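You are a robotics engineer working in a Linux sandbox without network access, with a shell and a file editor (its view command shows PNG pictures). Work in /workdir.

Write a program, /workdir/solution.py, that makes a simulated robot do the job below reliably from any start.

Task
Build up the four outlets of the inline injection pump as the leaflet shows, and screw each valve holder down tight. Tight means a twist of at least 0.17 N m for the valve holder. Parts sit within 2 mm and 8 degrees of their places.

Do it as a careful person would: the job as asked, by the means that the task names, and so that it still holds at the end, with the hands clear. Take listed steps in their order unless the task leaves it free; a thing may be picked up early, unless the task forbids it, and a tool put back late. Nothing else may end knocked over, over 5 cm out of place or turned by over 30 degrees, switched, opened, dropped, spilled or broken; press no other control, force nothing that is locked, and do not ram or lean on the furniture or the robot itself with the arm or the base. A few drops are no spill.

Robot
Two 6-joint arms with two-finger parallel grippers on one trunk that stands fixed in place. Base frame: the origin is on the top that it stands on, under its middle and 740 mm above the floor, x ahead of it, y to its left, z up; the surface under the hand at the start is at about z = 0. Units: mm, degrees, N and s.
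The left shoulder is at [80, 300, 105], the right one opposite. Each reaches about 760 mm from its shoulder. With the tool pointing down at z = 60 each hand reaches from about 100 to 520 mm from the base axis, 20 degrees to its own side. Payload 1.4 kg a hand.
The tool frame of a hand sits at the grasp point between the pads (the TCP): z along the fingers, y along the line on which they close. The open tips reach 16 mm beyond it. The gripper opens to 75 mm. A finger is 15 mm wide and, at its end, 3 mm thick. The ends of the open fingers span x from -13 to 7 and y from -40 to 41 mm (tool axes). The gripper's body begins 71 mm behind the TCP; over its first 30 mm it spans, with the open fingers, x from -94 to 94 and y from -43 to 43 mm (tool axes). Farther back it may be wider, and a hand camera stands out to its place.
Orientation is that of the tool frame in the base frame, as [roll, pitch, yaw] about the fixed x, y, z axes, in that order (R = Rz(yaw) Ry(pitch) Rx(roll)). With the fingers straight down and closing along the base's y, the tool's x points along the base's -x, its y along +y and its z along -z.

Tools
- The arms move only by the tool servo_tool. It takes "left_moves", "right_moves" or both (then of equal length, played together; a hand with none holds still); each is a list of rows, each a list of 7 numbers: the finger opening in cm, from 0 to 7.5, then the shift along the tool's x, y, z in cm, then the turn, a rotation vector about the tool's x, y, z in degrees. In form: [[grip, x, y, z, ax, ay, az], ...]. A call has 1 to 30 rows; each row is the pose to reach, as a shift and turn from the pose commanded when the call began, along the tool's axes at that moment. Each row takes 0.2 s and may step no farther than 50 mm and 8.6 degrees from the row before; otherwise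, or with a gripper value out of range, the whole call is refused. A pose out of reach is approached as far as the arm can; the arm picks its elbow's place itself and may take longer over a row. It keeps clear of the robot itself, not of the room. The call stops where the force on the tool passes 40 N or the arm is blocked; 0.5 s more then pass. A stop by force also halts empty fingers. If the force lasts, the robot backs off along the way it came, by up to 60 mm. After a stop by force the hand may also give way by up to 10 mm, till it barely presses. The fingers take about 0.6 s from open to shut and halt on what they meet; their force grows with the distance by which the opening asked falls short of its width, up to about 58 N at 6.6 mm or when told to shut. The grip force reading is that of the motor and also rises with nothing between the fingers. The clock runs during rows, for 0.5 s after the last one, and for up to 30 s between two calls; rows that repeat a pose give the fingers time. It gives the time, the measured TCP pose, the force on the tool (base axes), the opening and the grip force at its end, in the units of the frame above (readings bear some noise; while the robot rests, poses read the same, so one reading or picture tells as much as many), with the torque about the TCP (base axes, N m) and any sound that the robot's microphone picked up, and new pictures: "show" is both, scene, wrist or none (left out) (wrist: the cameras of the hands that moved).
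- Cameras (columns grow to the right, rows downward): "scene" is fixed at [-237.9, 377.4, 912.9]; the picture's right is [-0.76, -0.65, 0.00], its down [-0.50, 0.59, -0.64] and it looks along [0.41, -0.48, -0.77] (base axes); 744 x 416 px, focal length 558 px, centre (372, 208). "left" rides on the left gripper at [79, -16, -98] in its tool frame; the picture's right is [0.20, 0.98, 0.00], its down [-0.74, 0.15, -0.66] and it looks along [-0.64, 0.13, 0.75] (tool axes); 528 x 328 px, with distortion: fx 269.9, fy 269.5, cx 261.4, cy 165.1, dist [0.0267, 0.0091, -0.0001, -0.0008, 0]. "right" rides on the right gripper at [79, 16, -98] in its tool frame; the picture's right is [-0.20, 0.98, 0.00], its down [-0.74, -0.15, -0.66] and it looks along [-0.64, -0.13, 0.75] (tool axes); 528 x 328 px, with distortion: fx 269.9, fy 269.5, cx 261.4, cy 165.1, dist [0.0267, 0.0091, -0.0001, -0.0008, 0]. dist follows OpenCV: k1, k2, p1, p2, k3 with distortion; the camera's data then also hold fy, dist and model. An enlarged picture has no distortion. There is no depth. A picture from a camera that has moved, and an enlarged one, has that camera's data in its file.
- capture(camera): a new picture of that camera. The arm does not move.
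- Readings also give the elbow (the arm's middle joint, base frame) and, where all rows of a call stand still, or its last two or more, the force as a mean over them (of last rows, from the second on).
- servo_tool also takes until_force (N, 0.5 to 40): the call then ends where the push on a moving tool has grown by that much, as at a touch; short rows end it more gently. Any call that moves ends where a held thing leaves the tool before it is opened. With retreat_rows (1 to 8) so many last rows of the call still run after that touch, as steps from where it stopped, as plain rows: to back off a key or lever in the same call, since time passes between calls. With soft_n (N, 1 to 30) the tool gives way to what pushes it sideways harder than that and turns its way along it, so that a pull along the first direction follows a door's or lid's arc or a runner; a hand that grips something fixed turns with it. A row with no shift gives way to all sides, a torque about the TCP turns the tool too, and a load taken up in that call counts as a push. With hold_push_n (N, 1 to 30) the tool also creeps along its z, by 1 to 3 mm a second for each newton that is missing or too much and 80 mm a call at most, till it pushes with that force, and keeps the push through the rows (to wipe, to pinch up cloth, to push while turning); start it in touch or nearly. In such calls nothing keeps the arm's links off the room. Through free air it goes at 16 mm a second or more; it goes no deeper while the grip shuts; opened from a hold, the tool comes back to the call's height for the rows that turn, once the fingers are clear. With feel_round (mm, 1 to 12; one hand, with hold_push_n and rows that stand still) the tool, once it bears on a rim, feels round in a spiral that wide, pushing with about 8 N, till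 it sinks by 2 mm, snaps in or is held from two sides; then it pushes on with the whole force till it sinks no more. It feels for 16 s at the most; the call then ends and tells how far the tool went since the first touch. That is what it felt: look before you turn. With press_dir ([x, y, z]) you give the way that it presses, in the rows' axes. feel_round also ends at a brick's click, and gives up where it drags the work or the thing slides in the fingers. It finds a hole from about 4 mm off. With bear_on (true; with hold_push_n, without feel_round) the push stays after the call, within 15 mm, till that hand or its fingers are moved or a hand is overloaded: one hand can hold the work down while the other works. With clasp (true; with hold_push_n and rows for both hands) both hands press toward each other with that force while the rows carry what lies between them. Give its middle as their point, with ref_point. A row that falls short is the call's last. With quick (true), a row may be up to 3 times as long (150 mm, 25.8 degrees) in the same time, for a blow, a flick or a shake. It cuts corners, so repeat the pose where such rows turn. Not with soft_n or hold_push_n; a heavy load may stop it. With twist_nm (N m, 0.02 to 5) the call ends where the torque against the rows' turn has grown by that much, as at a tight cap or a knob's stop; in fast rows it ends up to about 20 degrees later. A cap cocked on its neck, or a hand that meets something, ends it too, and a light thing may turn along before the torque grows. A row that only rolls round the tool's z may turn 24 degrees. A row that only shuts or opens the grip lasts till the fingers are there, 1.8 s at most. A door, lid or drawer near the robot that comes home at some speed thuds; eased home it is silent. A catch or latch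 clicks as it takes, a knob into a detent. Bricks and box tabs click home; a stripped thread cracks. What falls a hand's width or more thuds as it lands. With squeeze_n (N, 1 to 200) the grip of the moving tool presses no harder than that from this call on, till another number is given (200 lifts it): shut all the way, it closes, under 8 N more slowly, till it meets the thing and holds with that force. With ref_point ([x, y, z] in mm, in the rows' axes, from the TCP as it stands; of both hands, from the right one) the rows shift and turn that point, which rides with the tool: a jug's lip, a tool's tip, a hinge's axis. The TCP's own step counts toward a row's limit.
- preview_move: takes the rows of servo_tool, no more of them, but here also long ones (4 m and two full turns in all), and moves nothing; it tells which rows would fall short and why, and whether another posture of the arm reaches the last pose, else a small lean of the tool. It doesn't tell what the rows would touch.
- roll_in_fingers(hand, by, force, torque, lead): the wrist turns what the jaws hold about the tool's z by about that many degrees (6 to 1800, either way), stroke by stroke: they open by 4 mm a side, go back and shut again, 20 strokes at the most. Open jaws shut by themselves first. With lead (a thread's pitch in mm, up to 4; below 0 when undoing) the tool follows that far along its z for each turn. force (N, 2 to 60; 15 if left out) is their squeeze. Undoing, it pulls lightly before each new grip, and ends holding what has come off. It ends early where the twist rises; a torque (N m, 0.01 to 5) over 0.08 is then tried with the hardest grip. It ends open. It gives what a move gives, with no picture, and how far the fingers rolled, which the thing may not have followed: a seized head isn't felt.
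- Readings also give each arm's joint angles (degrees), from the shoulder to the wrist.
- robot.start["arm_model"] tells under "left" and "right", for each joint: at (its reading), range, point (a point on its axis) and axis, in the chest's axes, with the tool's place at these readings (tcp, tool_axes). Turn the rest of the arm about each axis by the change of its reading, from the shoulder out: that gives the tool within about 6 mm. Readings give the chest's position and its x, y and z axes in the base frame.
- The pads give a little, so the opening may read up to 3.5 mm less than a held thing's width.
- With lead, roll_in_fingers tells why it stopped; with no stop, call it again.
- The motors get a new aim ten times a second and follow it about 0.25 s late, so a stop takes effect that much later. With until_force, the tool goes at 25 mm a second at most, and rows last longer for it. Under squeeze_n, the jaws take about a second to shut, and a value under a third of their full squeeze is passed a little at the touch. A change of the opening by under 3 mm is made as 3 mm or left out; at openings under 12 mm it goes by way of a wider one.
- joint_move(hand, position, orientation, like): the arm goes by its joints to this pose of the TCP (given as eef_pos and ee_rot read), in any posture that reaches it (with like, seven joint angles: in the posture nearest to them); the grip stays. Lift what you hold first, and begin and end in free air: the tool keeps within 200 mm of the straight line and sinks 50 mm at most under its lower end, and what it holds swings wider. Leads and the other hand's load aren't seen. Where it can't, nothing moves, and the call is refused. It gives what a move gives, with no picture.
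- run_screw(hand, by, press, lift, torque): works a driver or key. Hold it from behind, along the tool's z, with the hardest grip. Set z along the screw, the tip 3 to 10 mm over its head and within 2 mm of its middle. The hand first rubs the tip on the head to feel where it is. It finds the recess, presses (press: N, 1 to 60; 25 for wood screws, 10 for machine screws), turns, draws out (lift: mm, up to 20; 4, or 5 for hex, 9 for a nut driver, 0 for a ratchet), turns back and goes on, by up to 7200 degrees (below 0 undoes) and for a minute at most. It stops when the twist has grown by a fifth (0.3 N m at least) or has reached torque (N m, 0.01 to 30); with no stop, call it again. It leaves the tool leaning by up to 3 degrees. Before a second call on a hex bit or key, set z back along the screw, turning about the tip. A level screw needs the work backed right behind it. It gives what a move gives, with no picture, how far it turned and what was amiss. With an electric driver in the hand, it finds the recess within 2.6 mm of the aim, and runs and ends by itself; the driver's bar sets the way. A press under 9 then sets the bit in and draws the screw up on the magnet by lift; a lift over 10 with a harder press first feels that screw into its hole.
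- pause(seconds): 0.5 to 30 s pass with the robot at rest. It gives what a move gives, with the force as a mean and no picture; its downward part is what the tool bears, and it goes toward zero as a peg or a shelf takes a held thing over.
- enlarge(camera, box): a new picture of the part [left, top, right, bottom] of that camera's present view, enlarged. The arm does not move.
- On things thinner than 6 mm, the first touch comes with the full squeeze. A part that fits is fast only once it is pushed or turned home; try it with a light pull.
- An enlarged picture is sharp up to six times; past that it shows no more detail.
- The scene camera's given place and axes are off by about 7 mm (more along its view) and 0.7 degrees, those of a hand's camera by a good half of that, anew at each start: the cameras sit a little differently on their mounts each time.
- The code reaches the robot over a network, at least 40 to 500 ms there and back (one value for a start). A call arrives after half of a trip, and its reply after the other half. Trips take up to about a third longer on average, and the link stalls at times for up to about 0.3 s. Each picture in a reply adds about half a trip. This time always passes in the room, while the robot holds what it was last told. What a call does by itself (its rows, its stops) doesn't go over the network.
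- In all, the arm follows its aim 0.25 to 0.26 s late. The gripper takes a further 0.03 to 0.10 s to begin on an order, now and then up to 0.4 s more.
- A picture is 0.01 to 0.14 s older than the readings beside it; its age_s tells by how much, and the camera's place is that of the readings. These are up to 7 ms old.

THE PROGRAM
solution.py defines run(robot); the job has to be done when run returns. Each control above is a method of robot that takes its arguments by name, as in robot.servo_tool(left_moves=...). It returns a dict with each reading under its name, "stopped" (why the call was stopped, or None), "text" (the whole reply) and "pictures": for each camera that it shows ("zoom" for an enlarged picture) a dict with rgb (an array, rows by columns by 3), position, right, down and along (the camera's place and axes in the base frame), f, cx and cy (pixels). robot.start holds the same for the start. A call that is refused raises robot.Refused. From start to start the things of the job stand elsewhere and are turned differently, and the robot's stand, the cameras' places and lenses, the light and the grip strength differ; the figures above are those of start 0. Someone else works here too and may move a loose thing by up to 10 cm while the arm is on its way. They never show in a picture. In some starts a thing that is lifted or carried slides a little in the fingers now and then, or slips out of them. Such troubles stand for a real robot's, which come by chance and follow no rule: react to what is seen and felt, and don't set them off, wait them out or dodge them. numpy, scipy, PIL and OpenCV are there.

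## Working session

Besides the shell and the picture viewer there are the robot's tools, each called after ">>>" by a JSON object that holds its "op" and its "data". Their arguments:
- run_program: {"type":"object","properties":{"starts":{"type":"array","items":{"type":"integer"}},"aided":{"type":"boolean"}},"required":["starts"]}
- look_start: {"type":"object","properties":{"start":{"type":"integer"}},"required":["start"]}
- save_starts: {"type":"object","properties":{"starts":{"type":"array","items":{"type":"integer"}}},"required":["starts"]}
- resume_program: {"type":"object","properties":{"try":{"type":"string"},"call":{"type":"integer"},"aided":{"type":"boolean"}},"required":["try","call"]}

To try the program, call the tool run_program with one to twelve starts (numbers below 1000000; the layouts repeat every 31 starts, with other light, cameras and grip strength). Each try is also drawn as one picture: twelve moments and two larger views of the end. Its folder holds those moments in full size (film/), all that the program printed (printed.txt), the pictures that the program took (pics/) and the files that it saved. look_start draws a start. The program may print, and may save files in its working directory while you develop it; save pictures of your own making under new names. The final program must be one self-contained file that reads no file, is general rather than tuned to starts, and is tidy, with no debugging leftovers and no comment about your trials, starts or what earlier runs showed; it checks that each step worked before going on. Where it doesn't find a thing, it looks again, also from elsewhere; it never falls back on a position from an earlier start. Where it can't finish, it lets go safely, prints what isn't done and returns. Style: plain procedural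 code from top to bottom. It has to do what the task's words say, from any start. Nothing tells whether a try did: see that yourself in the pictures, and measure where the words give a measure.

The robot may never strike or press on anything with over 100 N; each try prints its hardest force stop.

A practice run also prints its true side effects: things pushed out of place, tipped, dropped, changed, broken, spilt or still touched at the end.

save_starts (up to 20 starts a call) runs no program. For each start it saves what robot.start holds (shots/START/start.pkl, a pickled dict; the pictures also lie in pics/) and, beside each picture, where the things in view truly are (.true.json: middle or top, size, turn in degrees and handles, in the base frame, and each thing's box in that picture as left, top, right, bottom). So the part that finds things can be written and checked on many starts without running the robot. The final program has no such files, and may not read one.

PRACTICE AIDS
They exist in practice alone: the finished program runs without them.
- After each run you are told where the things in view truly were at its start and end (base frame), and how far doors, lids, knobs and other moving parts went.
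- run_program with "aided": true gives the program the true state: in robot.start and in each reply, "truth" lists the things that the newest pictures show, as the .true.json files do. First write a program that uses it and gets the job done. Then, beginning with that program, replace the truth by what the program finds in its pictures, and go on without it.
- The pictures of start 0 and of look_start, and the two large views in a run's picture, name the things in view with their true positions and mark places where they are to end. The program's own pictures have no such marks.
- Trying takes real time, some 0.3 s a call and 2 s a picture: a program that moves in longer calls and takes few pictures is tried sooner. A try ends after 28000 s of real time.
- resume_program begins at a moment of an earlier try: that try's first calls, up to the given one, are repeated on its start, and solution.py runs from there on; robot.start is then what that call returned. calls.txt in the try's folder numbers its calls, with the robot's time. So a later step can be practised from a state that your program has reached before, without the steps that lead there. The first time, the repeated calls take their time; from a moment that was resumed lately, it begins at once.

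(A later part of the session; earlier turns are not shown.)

```bash
cd /workdir && cat src/f_looks.py src/g_survey.py
```

```text
# ---------------------------------------------------------------- looking with the hand camera

def hand_picture(raw, q, width):
    pic = prepare(raw, tool_at(q) @ S.camera)
    pic.q, pic.width = q, width
    return aim(pic)


def aim(pic, T=None):
    """Set the picture's camera, and the fingers in front of it, by the present calibration or by a tool's pose."""
    T = tool_at(pic.q) if T is None else T
    pic.camera, pic.cover = T @ S.camera, [(T, fingers(round(pic.width), 1.2))]
    return pic


def pictures(point=None, zoom=3.0):
    """The hand camera's present picture, and an enlarged one round the point."""
    hand = S.arm.hand
    raw = S.reply['pictures'].get(hand) or S.robot.capture(camera=hand)['pictures'][hand]
    pics = [hand_picture(raw, S.q, S.width)]
    if point is not None:
        size = np.array(pics[0].rgb.shape[1::-1])
        middle = np.clip(project(pics[0], point), size / zoom / 2, size - size / zoom / 2)
        corners = np.r_[middle - size / zoom / 2, middle + size / zoom / 2]
        pics.append(hand_picture(S.robot.enlarge(camera=hand, box=corners.tolist())['pictures']['zoom'], S.q, S.width))
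    return pics


def find_fingers(pics):
    """Set where the camera is on the hand, by the fingers' outline in pictures with the same opening."""
    edges = []
    for s in (1, -1):
        y = pics[0].width / 2 + 0.07
        edges += line((5.5, s * y, 15.5), (-5, s * y, 15.5)) + line((-6.5, s * y, 14.3), (-21, s * y, -5.3))
        edges += line((6.43, s * (y + 3.26), 12.5), (6.69, s * (y + 5.87), -2.5))
        edges += line((6.2, s * (y + 0.4), 15.6), (6.5, s * (y + 2.2), 15.9)) * 2
    form = shape(edges, [], step=0.8)
    mean = SimpleNamespace(**vars(pics[0]))
    mean.im = np.percentile([features(pic.rgb, 0.7) for pic in pics], 70, axis=0).astype('f4') * np.float32([1, 0, 0])
    mean.gx, mean.gy = gradients(mean.im)
    mean.camera, mean.cover = S.camera, []
    points, ways = outline(edges, 1.5, np.zeros(3))
    normals = normals_of(mean, points, ways)[1]
    shifts = np.stack(np.meshgrid(*[np.arange(-10, 10.1, 1.0)] * 3), -1).reshape(-1, 3)
    g = contrast(mean, project(mean, points[:, None] + shifts), normals)
    start = pose(shifts[(g / (g + 0.05)).mean(0).argmax()])
    found = fit([mean], [(start, form)], [], start, (3, 3, 3, 0.2, 0.2, 0.2), (1.5, 1, 1, 0.7, 0.7, 0.7))
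    S.camera = inv(found.motion @ start) @ S.camera
    return found.score


def held_thing():
    return [(tool() @ inv(S.hold), S.held.kind.form)] if S.held else []


def locate(pics, anchor, wide=0.0):
    """Correct the tool's pose by the pump or the board in the pictures, searching as wide as given. Gives the fit."""
    own = [p for p in S.parts if p.anchor is anchor is S.board]
    shown = [(anchor.pose, anchor.form)] + [(pose_of(p), p.kind.form) for p in own]
    others = [(pose_of(p), p.kind.form) for p in S.parts if p.anchor and not p.anchor is anchor is S.board]
    others += [(a.pose, a.form) for a in (S.pump, S.board) if a is not anchor] + held_thing()
    T, start = tool_at(pics[0].q), np.eye(4)
    if wide:
        start = align(pics[0], shown, others, wide)
        found = fit(pics, [(start @ P, form) for P, form in shown], others, start @ T, (8, 8, 8, 3, 3, 3),
                    (5, 4, 4, 3, 3, 2, 2, 1.5, 1, 0.7, 0.7))
    else:
        found = fit(pics, shown, others, T, (1.5, 1.5, 1.5, 0.15, 0.15, 0.15), (3, 2, 1.5, 1, 0.7, 0.4))
    found.good = found.score > 0.35 and found.count > 60
    if found.good:
        S.fix = inv(found.motion @ start) @ S.fix
        spread = inv(found.info + np.eye(6) * 1e-2) * 2 + PLAY
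        found.sighting = SimpleNamespace(q=pics[0].q, anchor=anchor, weight=inv(spread),
                                         tool=inv(anchor.pose) @ tool_at(pics[0].q))
        for pic in pics:
            aim(pic).doubt = 0.25
    return found


def locate_nearer(pics, point):
    """Correct the tool's pose by whichever of pump and board is nearer to the point and shows."""
    for anchor in sorted((S.pump, S.board), key=lambda a: norm(a.pose[:2, 3] - point[:2])):
        if locate(pics, anchor).good:
            break
    return pics


def look(anchor, point, zoom=3.0, learn=False):
    """Pictures round the point, with the tool's pose corrected by the anchor. To learn keeps that for calibrating."""
    pics = pictures(point, zoom)
    if anchor is S.table:
        return locate_nearer(pics, point)
    found = locate(pics, anchor)
    if not found.good:
        found = locate(pics, anchor, 4)
    if not found.good:
        S.moved = anchor
        raise RuntimeError(f'the {anchor.name} is not where it was')
    if learn:
        S.sightings.append(found.sighting)
    return pics


def shows(pic, points, screens):
    """How well the picture shows each point: not behind the screens, and less at its rim, from afar or at a slant."""
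    eye, seen = pic.camera[:3, 3], in_view(pic, points)
    if seen.any():
        seen[seen] = ~hidden(points[seen], eye, screens + pic.cover)
    uv = project(pic, points)
    inside = np.minimum(uv, pic.rgb.shape[1::-1] - uv).min(1).clip(0, 45) / 45
    return seen * inside * unit(eye - points)[:, 2].clip(0) ** 1.5 * np.minimum(1, 280 / norm(eye - points, axis=1))


def best_view(point, distances, worth, earlier, wary):
    """The way to the posture, unlike the earlier pictures', whose view of the point has most worth, or None.

    A wary view keeps high over all that is not known yet, and over the holders to come.
    """
    S.fix, options = np.eye(4), []
    rays = unit(np.array([(0, -0.37, 1), (0, -0.17, 1), (-0.45, -0.33, 1), (0.45, -0.33, 1)]))
    for turn, lean in itertools.product(range(-105, 106, 35), range(-24, 37, 12)):
        R = flat(0, 0, 0, bearing(point)) @ pose(turn=(0, -lean, 0)) @ flat(0, 0, 0, turn) @ FLIP
        turned_by = [norm(untwist(inv(R) @ tool_at(pic.q))[3:]) for pic in earlier]
        for ray, distance in itertools.product(rays, distances):
            T = pose(point - apply(R @ S.camera, ray * distance)) @ R
            eye = aim(S.lens, T).camera[:3, 3]
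            novelty = min([1] + [0.1 + wary * angle / 70 + 1.5 * norm(unit(pic.camera[:3, 3] - point) - unit(eye - point))
                                 for pic, angle in zip(earlier, turned_by)])
            if apply(T, (0, 0, TIP))[2] > 110 * wary:
                options.append((novelty * worth(S.lens), T))
    points, solids = hand_points(75), obstacles() + [(S.pump.pose, CROWN)] * wary
    for merit, T in sorted(options, key=lambda option: -option[0]):
        q = joints_for(T, None, 3.0) if merit > 0 else None
        way = q is not None and clearance(q, points, solids, 12 + 10 * wary) >= 1 and route(S.q, q, 75)
        if way and allowed(way):
            return way
    return None


def views_of(points, count, distances, screens, zoom=None):
    """The pictures of the points from up to count postures. With a zoom they are near views, and enlarged too."""
    views, middle = [], points.mean(0)
    for _ in range(count):
        way = best_view(middle, distances, lambda pic: shows(pic, points, screens).sum(),
                        [view[0] for view in views], not zoom)
        if way:
            follow(way, None if S.held else 75, show='wrist')
            views.append(pictures(middle, zoom) if zoom else pictures())
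    return views


def register(views, point):
    """Set the cameras of several views as well as the pump or the board in them allows."""
    for pics in views:
        S.fix = np.eye(4)
        locate_nearer([aim(pic) for pic in pics], point)
    S.fix = np.eye(4)
    return views


def middle_of(k, T):
    return apply(T, (0, 0, k.height / 2))


def refit(pics, part, T, sigma, reaches):
    """Fit a part that is not held, starting from pose T. The motions are along level axes through its middle."""
    found = fit(pics, [(T, part.kind.form)], things(part), pose(middle_of(part.kind, T)), sigma, reaches)
    found.pose = found.motion @ T
    return found


def check_hold(pics):
    """See whether the held part has slid or turned in the fingers, and go by that from now on."""
    k, T = S.held.kind, tool() @ inv(S.hold)

    def fit_from(slide, sigma):
        start = T @ pose((0, 0, k.waist)) @ twist(slide) @ pose((0, 0, -k.waist))
        found = fit(pics, [(start, k.form)], things(), start @ pose((0, 0, k.waist)), sigma, (2, 1.5, 1, 0.6, 0.4))
        found.pose = found.motion @ start
        return found

    best = fit_from(np.zeros(6), (0.6, 0.3, 0.6, 0.5, 1.5, 2))
    if best.score < 0.5:
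        slides = [(x, 0, z, 0, pivot, 0) for x in (-3, 0, 3) for z in (-5, -2.5, 0, 2.5) for pivot in (-12, 0, 12)]
        other = max((fit_from(slide, (2, 0.3, 2, 1, 6, 8)) for slide in slides), key=lambda found: found.score)
        best = other if other.score > best.score + 0.1 else best
    change = untwist(inv(T) @ best.pose)
    if best.score > 0.4 and (norm(change[:3]) > 1.2 or norm(change[3:5]) > 3):
        S.hold = inv(best.pose) @ tool()


# ---------------------------------------------------------------- finding the work

def kind(name, form, colour, height, home, width, waist, bite, gates, release, seat, play, rests, slack):
    """colour: its brightness and colour contrasts, less those of the table.
    home: the row on the board and the height of the foot there.
    width, waist, bite: the fingers close on that width at that height, and their tips reach so far beyond it.
    gates, release, seat: the foot's heights over the pump where it may catch, where it is let go and where it sits.
    play: how much higher it may seem in a picture and still be in place.
    rests: the leans at which it rests on a flat top. slack: the lean from which it falls back on its foot."""
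    return SimpleNamespace(**locals(), reversible=form is WASHER or form is SPRING)


BLACK, STEEL, COPPER, BRASS = (-1.15, -0.19, -0.08), (-0.45, -0.13, -0.04), (-0.45, 0.66, -0.14), (-0.45, 0.57, 0.24)
KINDS = [kind('pump barrel', BARREL, BLACK, 47.3, (-78, 12), 22, 43, 5, (0, -22.5), -34, -60, 2.5, (0, 85.4, 180), 3),
         kind('delivery valve', VALVE, STEEL, 22.3, (-22, 12), 14, 11.3, 4.3, (0,), -5.5, -12.7, 2, (0, 109), 28),
         kind('copper washer', WASHER, COPPER, 2, (30, 20), 22, 1, 2.3, (9.5, 3.5), 0.6, -8.5, 2, (0,), 45),
         kind('valve spring', SPRING, BLACK, 19, (80, 12), 11.5, 13, 5, (9.5,), 4, 3.3, 7.5, (0, 90), 14),
         kind('valve holder', HOLDER, BRASS, 47, None, 22, 27, 5, (22, 3.5), 1.5, -7, 7.5, (0, 90), 10)]
SQUEEZE = 35


def bore(i, z=0.0, yaw=0.0):
    return S.pump.pose @ flat(BORES[i], 0, z, yaw)


def scene_pictures():
    """The scene camera's view, in four enlarged pieces."""
    h, w = S.robot.start['pictures']['scene']['rgb'].shape[:2]
    boxes = [[x * w, y * h, (x + 0.53) * w, (y + 0.53) * h] for x in (0, 0.47) for y in (0, 0.47)]
    return [prepare(S.robot.enlarge(camera='scene', box=b)['pictures']['zoom']) for b in boxes]


def spot(pics, anchor, centre, half, yaws):
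    """Set the pump's or the board's rough pose from the pictures."""
    T = sweep(pics, anchor.form, np.r_[centre[:2], anchor.height], half, 3, yaws)
    found = fit(pics, [(T, anchor.form)], [], T, (5, 5, 0.1, 0.5, 0.5, 3), (5, 4, 3))
    anchor.pose = anchor.spotted = level(found.motion @ T, anchor.height)


def face_pump(pics):
    """Turn the pump's pose round if its governor, which has the colour of its top, shows at the other end."""
    top, governor = grid((0, 0), (100, 0), 50, 0)[0], grid((-128, 0), (10, 20), 5, -15).reshape(-1, 3)
    poses, misfits = [S.pump.pose, S.pump.pose @ flat(0, 0, 0, 180)], []
    for T in poses:
        misfit = [1.0]
        for pic in pics:
            a, b = (p[in_view(pic, p) & ~hidden(p, pic.camera[:3, 3], pic.cover)]
                    for p in (apply(T, top), apply(T, governor)))
            if len(a):
                misfit += list(norm((colours(pic, b) - np.median(colours(pic, a), 0)) * (0.3, 1, 1), axis=1))
        misfits.append(np.mean(np.minimum(misfit, 0.4)))
    S.pump.pose = poses[np.argmin(misfits)]


def overviews(anchor):
    half, z = ((90, 90), 25) if anchor is S.board else ((110, 22), 1)
    points = apply(anchor.pose, grid((0, 0), half, 22, z).reshape(-1, 3))
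    screens = [(a.pose, a.form) for a in (S.pump, S.board) if a is not anchor]
    return [view[0] for view in views_of(points, 4, (200, 240, 290), screens)]


def surroundings(pics):
    """More pictures, so that with the given ones they show the work and the table all round it."""
    places = CELLS[::5, ::5].reshape(-1, 3)
    places = places[(distances(places, things(), 200) < 170) & (norm(places - foot_of(S.arm), axis=1) < 500)]
    places[:, 2] = floor_under(places) + 6
    places = places[(distances(places, obstacles()) > 3) & (places[:, 0] > 0)]
    screens, near, more = things()[:2] + furniture(), norm(places[:, None] - places, axis=2) < 100, []
    wanted = np.prod([1 - shows(aim(pic), places, screens) for pic in pics], axis=0)
    while len(more) < 12 and (near @ wanted).max() > 5:
        patch = near[(near @ wanted).argmax()]
        way = best_view(np.average(places, 0, wanted * patch), (250, 310),
                        lambda pic: wanted * (0.3 + patch) @ shows(pic, places, screens), [], True)
        if way:
            follow(way, 75, show='wrist')
            more += pictures()
            wanted *= 1 - shows(more[-1], places, screens)
        wanted[patch] *= 0.7
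    return more


def measure(pics, reaches):
    """Calibrate on pictures of the pump and the board, which may show so many degrees off, round by round."""
    earlier = S.sightings
    for reach in reaches:
        S.sightings = list(earlier)
        for pic, anchor in itertools.product(pics, (S.pump, S.board)):
            S.fix = np.eye(4)
            found = locate([aim(pic)], anchor, reach)
            if found.score > 0.55 and found.count > (200 if anchor is S.pump else 800):
                S.sightings.append(found.sighting)
        calibrate()
    for anchor in (S.pump, S.board):
        need(sum(s.anchor is anchor for s in S.sightings) > 1, f'the {anchor.name} was not found')


def find_again(anchor):
    """Find the pump or the board after it has been moved."""
    former = SimpleNamespace(**vars(anchor))
    for s in S.sightings:
        if s.anchor is anchor:
            s.anchor = former
    yaws = yaw_of(anchor.pose) + np.arange(-45, 46, 3.0)
    spot(overviews(anchor) + scene_pictures(), anchor, anchor.pose[:3, 3], (130, 130), yaws)
    measure(overviews(anchor), (6, 4))


def choose_arm(hand):
    S.arm, S.other = arm_of(hand), arm_of('left' if hand == 'right' else 'right')
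    raw = S.robot.start['pictures'][hand]
    note(S.robot.start)
    S.camera = inv(reading()) @ from_axes(raw['right'], raw['down'], raw['along'], raw['position'])
    S.lens, S.lag = hand_picture(raw, S.q, 75), 0


def make_room():
    """Draw the hand on the pump's side back from the leaflets, and swing the other aside if it is near the board."""
    hands = ('left', 'right') if S.pump.pose[1, 3] < 0 else ('right', 'left')
    for hand, back, aside in zip(hands, ((-30, 0, 110), (-100, 0, 50)), (55, 0)):
        choose_arm(hand)
        if not aside or abs(foot_of(S.arm)[1] - S.board.pose[1, 3]) < 420:
            q = within_reach(pose(back) @ tool(), S.q)
            follow([S.q, q, q - (aside, 0, 0, 0, 0, 0)])


def survey():
    """Find the pump and the board, and calibrate the arm and its camera on them."""
    pics = scene_pictures()
    for anchor in (S.pump, S.board):
        spot(pics, anchor, (300, 0), (250, 820), np.arange(0, 360, 4.0))
    face_pump(pics)
    make_room()
    seen = overviews(S.board) + overviews(S.pump)
    find_fingers(seen)
    measure(seen, (10, 4, 3))
    more = surroundings(seen)
    measure(more, (4,))
    S.before = [aim(pic) for pic in seen + more]
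    map_table(S.before)
    search(S.before)
    S.at_first = things()[2:]


def begin(robot):
    S.robot, S.cal, S.fix, S.held, S.sightings = robot, np.zeros(len(EXPECTED)), np.eye(4), None, []
    S.opening, S.bare, S.taken, S.moved, S.barred, S.back = 75, False, False, None, [], 0
    S.last_seen, S.knocked, S.in_vain = None, False, []
    choose_arm('right')
    S.table = SimpleNamespace(name='table', pose=np.eye(4))
    S.pump = SimpleNamespace(name='pump', form=PUMP, height=PUMP_TOP, pose=None)
    S.board = SimpleNamespace(name='parts board', form=BOARD, height=0.0, pose=None)
    S.parts = [SimpleNamespace(kind=k, anchor=k.home and S.board, place=k.home and flat(k.home[0], v, k.home[1]),
                               bore=None, tight=False, misses=0) for k in KINDS for v in COLUMNS]


# ---------------------------------------------------------------- the bare table

CELL = 5.0
CELLS = grid((200, 0), (350, 850), CELL, 0)


def map_table(pics):
    """Mark where the pictures show bare table, and where they show only something else."""
    places, shown = CELLS.reshape(-1, 3), []
    for pic in pics:
        eye = pic.camera[:3, 3]
        seen = in_view(pic, places) & (norm(places - eye, axis=1) < 2.2 * eye[2])
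        seen[seen] = ~hidden(places[seen] + (0, 0, 1), eye, things() + pic.cover)
        uv = project(pic, CELLS)
        rough = cv2.dilate(np.sqrt((pic.gx ** 2 + pic.gy ** 2).sum(2)), None)
        shown.append((seen.reshape(CELLS.shape[:2]), sample(cv2.blur(pic.im, (3, 3)), uv), sample(rough, uv)))
    if S.bare is False:
        near = distances(places, things()).reshape(CELLS.shape[:2]) < 50
        S.beige = np.median(np.vstack([colour[seen & near] for seen, colour, _ in shown]), 0)
    for seen, colour, rough in shown:
        plain = (norm((colour - S.beige) * (0.08, 1, 1), axis=2) < 0.09) & (rough < 0.05)
        S.bare, S.taken = S.bare | seen & plain, S.taken | seen & ~plain


def over_clutter(points):
    """Whether any of the points is low over a part of the table that is not bare."""
    cells = np.round((points[points[:, 2] < 40, :2] - CELLS[0, 0, :2]) / CELL).astype(int)
    clutter = cv2.morphologyEx((S.taken & ~S.bare).astype('u1'), cv2.MORPH_OPEN, np.ones((3, 3)))
    return clutter[cells[:, 1].clip(0, len(clutter) - 1), cells[:, 0].clip(0, len(clutter[0]) - 1)].any()


def free_spots(count):
    """Places on the bare table, in easy reach and with room about them, the best first."""
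    bare = cv2.morphologyEx(S.bare.astype('u1'), cv2.MORPH_CLOSE, np.ones((2, 2)))
    room = cv2.distanceTransform(bare, cv2.DIST_L2, 3) * CELL
    reach = norm(CELLS - foot_of(S.arm), axis=2)
    usable = (room > 22) & (reach > 150) & (reach < 400)
    solids = [(T, form) for T, form in obstacles() if form is not TABLE]
    if usable.any():
        room[usable] = np.minimum(room[usable] + 10, distances(CELLS[usable] + (0, 0, 5), solids))
    merit, spots = np.where(usable & (room > 30), room - np.abs(reach - 240) / 5, -np.inf), []
    while len(spots) < count and merit.max() > -np.inf:
        spots.append(CELLS[np.unravel_index(merit.argmax(), merit.shape)])
        merit[norm(CELLS - spots[-1], axis=2) < 45] = -np.inf
    return spots
```

```bash
cd /workdir && cat src/h_plan.py src/i_handle.py
```

```text
# ---------------------------------------------------------------- planning grips
# A hold is the tool's pose in the frame of the part between the fingers. The fingers close along the part's y and may
# be tilted about that line: for reach, or to take up a part that lies.

TILTS = [0] + [s * tilt for tilt in (4, 8, 12, 16, 20, 25, 30, 36, 42, 48, 55, 63, 72, 85, 100, 115, 130, 150)
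               for s in (1, -1)]
NO_WAY = (np.inf, None)


def cheapest(options):
    return min(options, key=lambda option: option[0], default=NO_WAY)


def hold_of(k, tilt, share=1.0, roll=0):
    """The hold at a tilt and with a share of the full bite, and the width there. From the side, a valve is taken by
    its flange. With a roll of a quarter turn, the part is taken by its ends."""
    waist, width = (2.2, 22) if k.form is VALVE and abs(tilt) > 30 else (k.waist, k.width)
    if roll:
        waist, width = k.height / 2, k.height
    return pose((0, 0, waist), (0, -tilt, 0)) @ FLIP @ pose((-0.4, 0, share * k.bite - TIP), (0, 0, roll)), width


def cost_of(T, rises, points, solids):
    """How awkward the tool's pose and the rises above it are; infinite if out of reach or without room. A part is
    never held just as planned, so more is asked before it is taken than after."""
    if T[2, 2] > -0.4 or abs(wrap(bearing(T[:3, 3]) - yaw_of(T) + 180)) > 135:
        return np.inf
    if distances(apply(shifted(T, rises[0]), points[::3]), solids).min() < 0:
        return np.inf
    q, room, spare = None, 2.5, 10
    for height in rises:
        q = joints_for(shifted(T, height), q, 1.0 if S.held else 3.0)
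        if q is None:
            return np.inf
        room, spare = min(room, clearance(q, points, solids, 0.8)), min(spare, np.abs(q - S.arm.limits).min())
        if room < (0.25 if S.held else 0.55):
            return np.inf
    return 10 / room ** 2 + 10 / spare ** 2 + (q[5] / 100) ** 2


def out_of_sight(k, P, T):
    """The share of a part at pose P that the pump hides from the camera as the tool comes down to pose T."""
    top = apply(P, k.form.corners[::7] + (0, 0, 0.5))
    return np.mean([hidden(top, apply(shifted(T, height), S.camera[:3, 3]), things()[:1]) for height in (0, 50)])


def grips(k, P, solids, most_tilt=180):
    """The ways to take a part at pose P, the straightest first: cost, turn of the part's frame, hold and width."""
    lean = lean_of(P)
    yaws = np.arange(0, 360, 60.0 if k.form is HOLDER and lean < 30 else 10.0)
    turns = [flat(0, 0, 0, yaw + np.degrees(np.arctan2(P[2, 1], P[2, 0])) * (lean >= 30)) for yaw in yaws]
    if k.reversible and lean > 60:
        turns += [pose((0, 0, k.height)) @ FLIP @ turn for turn in turns]
    turns = [turn for turn in turns if abs((P @ turn)[2, 1]) < 0.55]
    for tilt, roll in [(tilt, 0) for tilt in TILTS] + [(90, 90), (90, -90)]:
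        for share in (1.0, 0.6, 0.25) if abs(tilt) <= most_tilt else ():
            hold, width = hold_of(k, tilt, share, roll)
            points = np.vstack([hand_points(width + (11 if k.form is HOLDER else 8)), hand_points(width - 2)[:48]])
            cost, turn = cheapest((cost_of(P @ turn @ hold, (1, 15, 36)[:2 + (k.form is BARREL)], points, solids)
                                   + 30 * (P @ turn)[2, 1] ** 2 + 20 * out_of_sight(k, P, P @ turn @ hold), turn)
                                  for turn in turns)
            if cost < np.inf:
                yield cost + (abs(tilt) + abs(roll)) / 3 + 8 * (1 - share), turn, hold, width
                break


def lowest_finger(hold):
    points = apply(hold, hand_points(22))
    return points[norm(points[:, :2], axis=1) < 32, 2].min()


def release_height(k, hold):
    return max(k.release, 0.4 - lowest_finger(hold))


def swing(i, hold, solids):
    """The longest row of yaws, falling, through which the hand can turn a holder in bore i."""
    points, rows = hand_points(33), [[]]
    for yaw in bearing(bore(i)[:3, 3]) - yaw_of(S.pump.pose) + np.arange(130, -131, -10):
        if cost_of(bore(i, 0, yaw) @ hold, (-6, 3), points, solids) < np.inf:
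            rows[-1].append(yaw)
        else:
            rows.append([])
    return max(rows, key=len)


def into_bore(k, hold, i, solids):
    """The cost and the best yaw for setting a part that is held so into bore i."""
    release, points = release_height(k, hold), hand_points(k.width + 8)
    if release > k.gates[-1] - (0.5 if S.held else 1.5):
        return NO_WAY
    if k.form is HOLDER:
        yaws = swing(i, hold, solids)
        likings = [(yaw, max(0, 120 - yaw + yaws[-1]) / 10) for yaw in yaws[:-6]]
    else:
        likings = [(yaw, (wrap(yaw - 90) / 60) ** 2) for yaw in range(0, 360, 10)]
    return cheapest((cost_of(bore(i, 0, yaw) @ hold, (release + 1.2, k.gates[0] + 7), points, solids) + liking, yaw)
                    for yaw, liking in likings)


def places_aside(k, hold, leans, solids):
    """The poses on the bare table at which a part that is held so can be set down at one of the leans."""
    points, spots = hand_points(32), free_spots(8)
    for lean in np.copysign(leans, hold[0, 2]):
        for place in spots:
            poses = [pose(place) @ resting(k, lean, heading) for heading in range(0, 360, 15)]
            costs = [cost_of(P @ hold, (1.5, 25), points, solids) for P in poses]
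            for n in np.argsort(costs):
                if costs[n] < np.inf and not over_clutter(apply(poses[n] @ hold, points)):
                    yield poses[n]


def place_to_stand(k, hold, solids):
    return next(places_aside(k, hold, (0, k.slack / 2, k.slack), solids), None)


def place_to_lie(k, hold, solids):
    """A place to lay the part down from which it can be taken up so as to stand it."""
    for P, _ in zip(places_aside(k, hold, k.rests[1:2], solids), range(30)):
        for _, _, next_hold, _ in grips(k, P, solids, 50 + k.slack):
            if place_to_stand(k, next_hold, solids) is not None:
                return P
    return None


def plan(part, i):
    """How to grip the part so that it goes into bore i, or else so that it can be set down to be gripped anew."""
    k, solids, best, options = part.kind, obstacles(part), NO_WAY, []
    corners = apply(pose_of(part), k.form.corners)
    sunk = (floor_under(corners) - corners[:, 2]).max()
    for cost, *grip in grips(k, shifted(pose_of(part), sunk * (0 < sunk < 4)), solids):
        tilt = lean_of(grip[1] @ FLIP)
        if best[0] < 5 + tilt / 3:
            break
        options.append((cost, grip))
        if tilt < 60:
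            best = cheapest([best, (cost + into_bore(k, grip[1], i, solids)[0], grip)])
    if best[0] < np.inf:
        return best[1]
    for place_for in (place_to_stand, place_to_lie):
        for _, grip in sorted(options, key=lambda option: option[0])[:6]:
            if place_for(k, grip[1], solids) is not None:
                return grip
    return None


# ---------------------------------------------------------------- taking and setting down

def put(part, T):
    """Note the part's pose. On the board it goes with the board."""
    u, v, _ = apply(inv(S.board.pose), middle_of(part.kind, T))
    part.anchor, part.bore = S.board if abs(u) < 100 and abs(v) < 95 else S.table, None
    part.place, S.back = inv(part.anchor.pose) @ T, max(S.back, T[0, 3] + 30)


def lose(part, how):
    """Give up what is known of the part's place, so that it is looked for anew."""
    S.last_seen, S.in_vain, part.anchor, part.bore = middle_of(part.kind, pose_of(part)), [], None, None
    raise RuntimeError(f'a {part.kind.name} {how}')


def watch(part, first=False, shift=np.eye(4)):
    """Look at a part that is about to be taken, and note just where it is. On the table it is its own landmark."""
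    k, T, on_table = part.kind, shift @ pose_of(part), part.anchor is S.table
    if on_table and not first:
        pics = pictures(middle_of(k, T), 2.6)
    else:
        pics = look(part.anchor, middle_of(k, T), 2.6, first)
    if first:
        T = pose((apply(align(pics[1], [(T, k.form)], things(part), 3), middle_of(k, T)) - middle_of(k, T)) * (1, 1, 0)) @ T
    found = refit(pics, part, T, (1.5, 1.5, 0.7 if on_table else 0.05, 0.2, 0.2, 4), (2.5, 2, 1.5, 1, 0.6, 0.4))
    part.place = inv(part.anchor.pose) @ found.pose
    return found.score > 0.33 or found.count < 20


def take(part, turn, hold, width):
    """Line the open fingers up with the part by eye, close them and lift it."""
    k = part.kind
    over = max(apply(pose_of(part), k.form.corners)[:, 2].max() + 10, 70) - apply(pose_of(part) @ turn @ hold, (0, 0, TIP))[2]
    travel(shifted(pose_of(part) @ turn @ hold, over), width + (11 if k.form is HOLDER else 8), show='wrist')
    there = watch(part, first=True)
    if there:
        play(straight(shifted(pose_of(part) @ turn @ hold, 5)))
    for _ in range(4):
        if there:
            settle(pose_of(part) @ turn @ hold, show='wrist')
            there = watch(part)
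        error = untwist(inv(pose_of(part) @ turn @ hold) @ tool())
        if norm(error[:2]) < 0.9 and abs(error[2]) < min(0.8, k.bite / 4):
            break
    if not there:
        lose(part, 'is not where it was')
    need(norm(error[:3]) < 3, f'the fingers did not get round a {k.name}')
    clamp(width, show='wrist')
    need(-3.5 < S.width - width < 4, f'the fingers did not close on a {k.name}')
    off_centre = apply(inv(tool()) @ pose_of(part) @ turn @ hold, (0, 0, TIP - k.bite))[1]
    watch(part, shift=pose(-off_centre * tool()[:3, 1]))
    S.hold = inv(pose_of(part) @ turn) @ tool()
    S.held, part.anchor, part.misses = part, None, 0
    rise(36 if k.form is BARREL else 15)


def carry(goal):
    """Take the held part to the goal: low as far as a free spot on the way, so as not to go high over other parts."""
    S.fix = np.eye(4)
    here, there = tool()[:3, 3], goal[:3, 3]
    detour, place = cheapest((norm((p - here)[:2]) + norm((p - there)[:2]) - norm((there - here)[:2]), p)
                             for p in free_spots(14))
    end, way = within_reach(goal), None
    if end is not None and detour < 200 and floor_under(here[None])[0] > 0:
        turned_with_arm = flat(*place[:2], here[2], bearing(place) - bearing(here)) @ pose(-here) @ tool()
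        via = within_reach(turned_with_arm)
        low = None if via is None else route(S.q, via, S.width)
        high = low and route(low[-2], end, S.width)
        way = high and low[:-2] + high
    if way and allowed(way):
        follow(way, show='wrist')
    else:
        travel(goal, show='wrist')


def set_aside():
    """Set the held part down on the bare table, standing if that can be done, and see how it has come to rest."""
    k, solids = S.held.kind, obstacles()
    P = place_to_stand(k, S.hold, solids)
    if P is None:
        P = place_to_lie(k, S.hold, solids)
    need(P is not None, f'there is no place to set a {k.name} down')
    travel(shifted(P @ S.hold, 15), show='wrist')
    check_hold(look(S.table, middle_of(k, P) + (0, 0, 15), 2.3))
    creep(P @ S.hold)
    let_go(S.width + 10)
    rise(k.height + 10)
    need(examine(middle_of(k, P)), f'a {k.name} that was set down is not there')


# ---------------------------------------------------------------- into the bore

PECKS = [(0, 0), (0, 0)] + [(r * np.cos(a), 0.7 * r * np.sin(a)) for r in (1.1, 2.3)
                            for a in np.radians((0, 180, 60, 240, 120, 300))]


def foot_in_bore(i):
    """Look at the held part over bore i. Gives where its foot is, from the middle of the mouth."""
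    check_hold(look(S.pump, apply(tool(), (0, 0, TIP + 4)), 2.4))
    return (inv(bore(i)) @ tool() @ inv(S.hold))[:3, 3]


def lower(i, yaw):
    """Lower the held part into bore i. Where it catches it is drawn back and tried a little to the side."""
    k, part = S.held.kind, S.held
    part.misses += 1
    carry(bore(i, k.gates[0] + 7, yaw) @ S.hold)
    check_hold(look(S.pump, apply(tool(), (0, 0, TIP + 4)), 2.4, learn=True))
    for gate in k.gates:
        for x, y in PECKS:
            aim_at = bore(i, 0, yaw) @ pose((x, y, 0))
            for _ in range(2):
                settle(shifted(aim_at, gate + 2.5) @ S.hold, show='wrist')
                if norm(foot_in_bore(i)[:2] - apply(inv(bore(i)), aim_at[:3, 3])[:2]) < 0.8:
                    break
            depth = max(gate - 3.5, release_height(k, S.hold))
            creep(shifted(aim_at, depth) @ S.hold, show='wrist')
            if foot_in_bore(i)[2] < depth + 1.5:
                break
            rise(3)
        else:
            raise RuntimeError(f'a {k.name} does not go into bore {i + 1}')
    if depth > release_height(k, S.hold) + 0.5:
        creep(shifted(aim_at, release_height(k, S.hold)) @ S.hold)


def seat(part, i):
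    part.anchor, part.bore, part.place = S.pump, i, flat(BORES[i], 0, part.kind.seat)
    S.barred = []


def sits(part, i):
    """Look into bore i. Tells whether the part sits in it as it should."""
    rim = apply(bore(i), polygon(9, -7, 12))
    for pics in views_of(rim, 1, (150, 180), things()[:1], 4):
        if locate(pics, S.pump).good:
            found = refit(pics, part, bore(i, part.kind.seat), (0.7, 0.7, 1.5, 1, 1, 0.01), (3, 2, 1, 0.6, 0.4))
            return found.score * plausible(pics[1:], part, found.pose) > 0.5 and found.x[2] < part.kind.play
    return False


def tap(i, yaw, hold):
    """Press a valve or a washer that has caught in the mouth down with the fingertips, one each side of the valve."""
    touch = bore(i, -lowest_finger(hold), yaw) @ hold
    travel(shifted(touch, 24), 17.5, show='wrist')
    look(S.pump, bore(i)[:3, 3])
    settle(shifted(touch, 18), show='wrist')
    look(S.pump, bore(i)[:3, 3])
    creep(shifted(touch, -1.5))
    rise(25)


def fit_part(i, yaw):
    """Set the held part into bore i and see that it sits."""
    part, k = S.held, S.held.kind
    lower(i, yaw)
    if k.form is HOLDER:
        return start_thread(i, yaw)
    let_go(k.width + 7)
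    seat(part, i)
    rise(k.height - k.waist + 15)
    calibrate()
    for taps_left in (2, 1, 0) if k.form is VALVE or k.form is WASHER else (0,):
        if sits(part, i):
            return
        if taps_left:
            tap(i, yaw, S.hold)
    part.anchor = part.bore = None
    examine(bore(i)[:3, 3])
    need(kind_due(i) is not k, f'a {k.name} does not sit in bore {i + 1}')


# ---------------------------------------------------------------- screwing

PITCH, THREAD_START = 1.5, -0.9


def arc(i, hold, start, end):
    """Joint angles that take the hand about bore i from one (height, yaw) of the holder to another."""
    steps = [S.q]
    for z, yaw in np.linspace(start, end, int(abs(end[1] - start[1]) / 7) + 2)[1:]:
        steps.append(joints_for(bore(i, z, yaw) @ hold, steps[-1], 0.0))
        need(steps[-1] is not None, 'a turn is out of reach')
    return steps[1:]


def turn_holder(i, hold, z, angle, **options):
    """Turn the gripped holder clockwise by the angle, following its thread. Gives its height and yaw after that."""
    start = yaw_of(inv(bore(i)) @ tool() @ inv(hold))
    play(arc(i, hold, (z, start), (z - PITCH * angle / 360, start - angle)), **options)
    end = start - angle + wrap(yaw_of(inv(bore(i)) @ tool() @ inv(hold)) - start + angle)
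    return z - PITCH * (start - end) / 360, end


def start_thread(i, yaw):
    """Set the held holder on its thread and give it a first turn before letting go."""
    part, last = S.held, min(swing(i, S.hold, obstacles()) + [yaw - 10])
    creep(bore(i, THREAD_START - 0.5, yaw) @ S.hold)
    z, end = turn_holder(i, S.hold, THREAD_START - 0.5, min(120, yaw - last), twist_nm=0.3)
    let_go(33)
    seat(part, i)
    part.place = flat(BORES[i], 0, z + 0.5, end)


def watch_holder(part, learn=False):
    """Look at a holder in its bore. Gives its height and the yaw of its flats."""
    pics = look(S.pump, middle_of(part.kind, pose_of(part)), 2.3, learn)
    found = max((refit(pics, part, pose_of(part) @ flat(0, 0, 0, yaw), (0.2, 0.2, 1, 0.2, 0.2, 6), (2, 1.5, 1, 0.6, 0.4))
                 for yaw in (0, 20, 40)), key=lambda found: found.score)
    if found.score < 0.35:
        lose(part, 'is not in its bore')
    seen = inv(S.pump.pose) @ found.pose
    part.place = flat(BORES[part.bore], 0, seen[2, 3], yaw_of(seen))
    return seen[2, 3], yaw_of(seen)


def twist_felt():
    return S.reply[S.arm.hand + '_moment'][2]


def screw(part):
    """Screw a holder down stroke by stroke, and then in small steps till its twist is well over what is asked."""
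    i, k, solids = part.bore, part.kind, obstacles(part)
    holds = [hold_of(k, tilt)[0] for tilt in (0, 4, 8, 12, 16, 20, 25)]
    _, hold, yaws = cheapest((n - min(len(yaws), 19), hold, yaws)
                             for n, hold in enumerate(holds) for yaws in [swing(i, hold, solids)])
    need(len(yaws) > 8, f'the hand cannot turn a holder in bore {i + 1}')
    z, flats = part.place[2, 3], yaw_of(part.place)
    now = inv(bore(i, z)) @ tool() @ inv(hold)
    if norm(apply(now, (0, 0, k.waist)) - (0, 0, k.waist)) > 8 or S.width < 30:
        travel(bore(i, z + 32, yaws[0] - (yaws[0] - flats) % 60) @ hold, 33, show='wrist')
        z, flats = watch_holder(part)
        now = flat(0, 0, 0, yaws[0] - (yaws[0] - flats) % 60)
    play(straight(bore(i, z, yaw_of(now)) @ hold))
    for _ in range(30):
        start = yaws[0] - (yaws[0] - flats) % 60
        now = yaws[0] - 130 + wrap(yaw_of(inv(bore(i)) @ tool() @ inv(hold)) - yaws[0] + 130)
        play(arc(i, hold, (z, now), (z, start)))
        settle(bore(i, z, start) @ hold, show='wrist')
        z, flats = watch_holder(part, learn=True)
        start += wrap(flats - start, 60)
        play(straight(bore(i, z, start) @ hold))
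        clamp(k.width)
        idle = twist_felt()
        z, flats = turn_holder(i, hold, z, min(180, start - yaws[-1]), twist_nm=0.3)
        while S.reply['stopped'] or twist_felt() - idle > 0.12:
            flats = flats + 360 * round((start - 90 - flats) / 360)
            part.tight = z < k.seat + 1.5 and twist_felt() - idle > 0.34
            if part.tight or flats < yaws[-1] or S.width > k.width + 1:
                break
            z, flats = turn_holder(i, hold, z, 5)
        let_go(33)
        part.place = flat(BORES[i], 0, z, flats)
        if part.tight:
            rise(35)
            return calibrate()
    raise RuntimeError(f'the valve holder in bore {i + 1} does not get tight')
```

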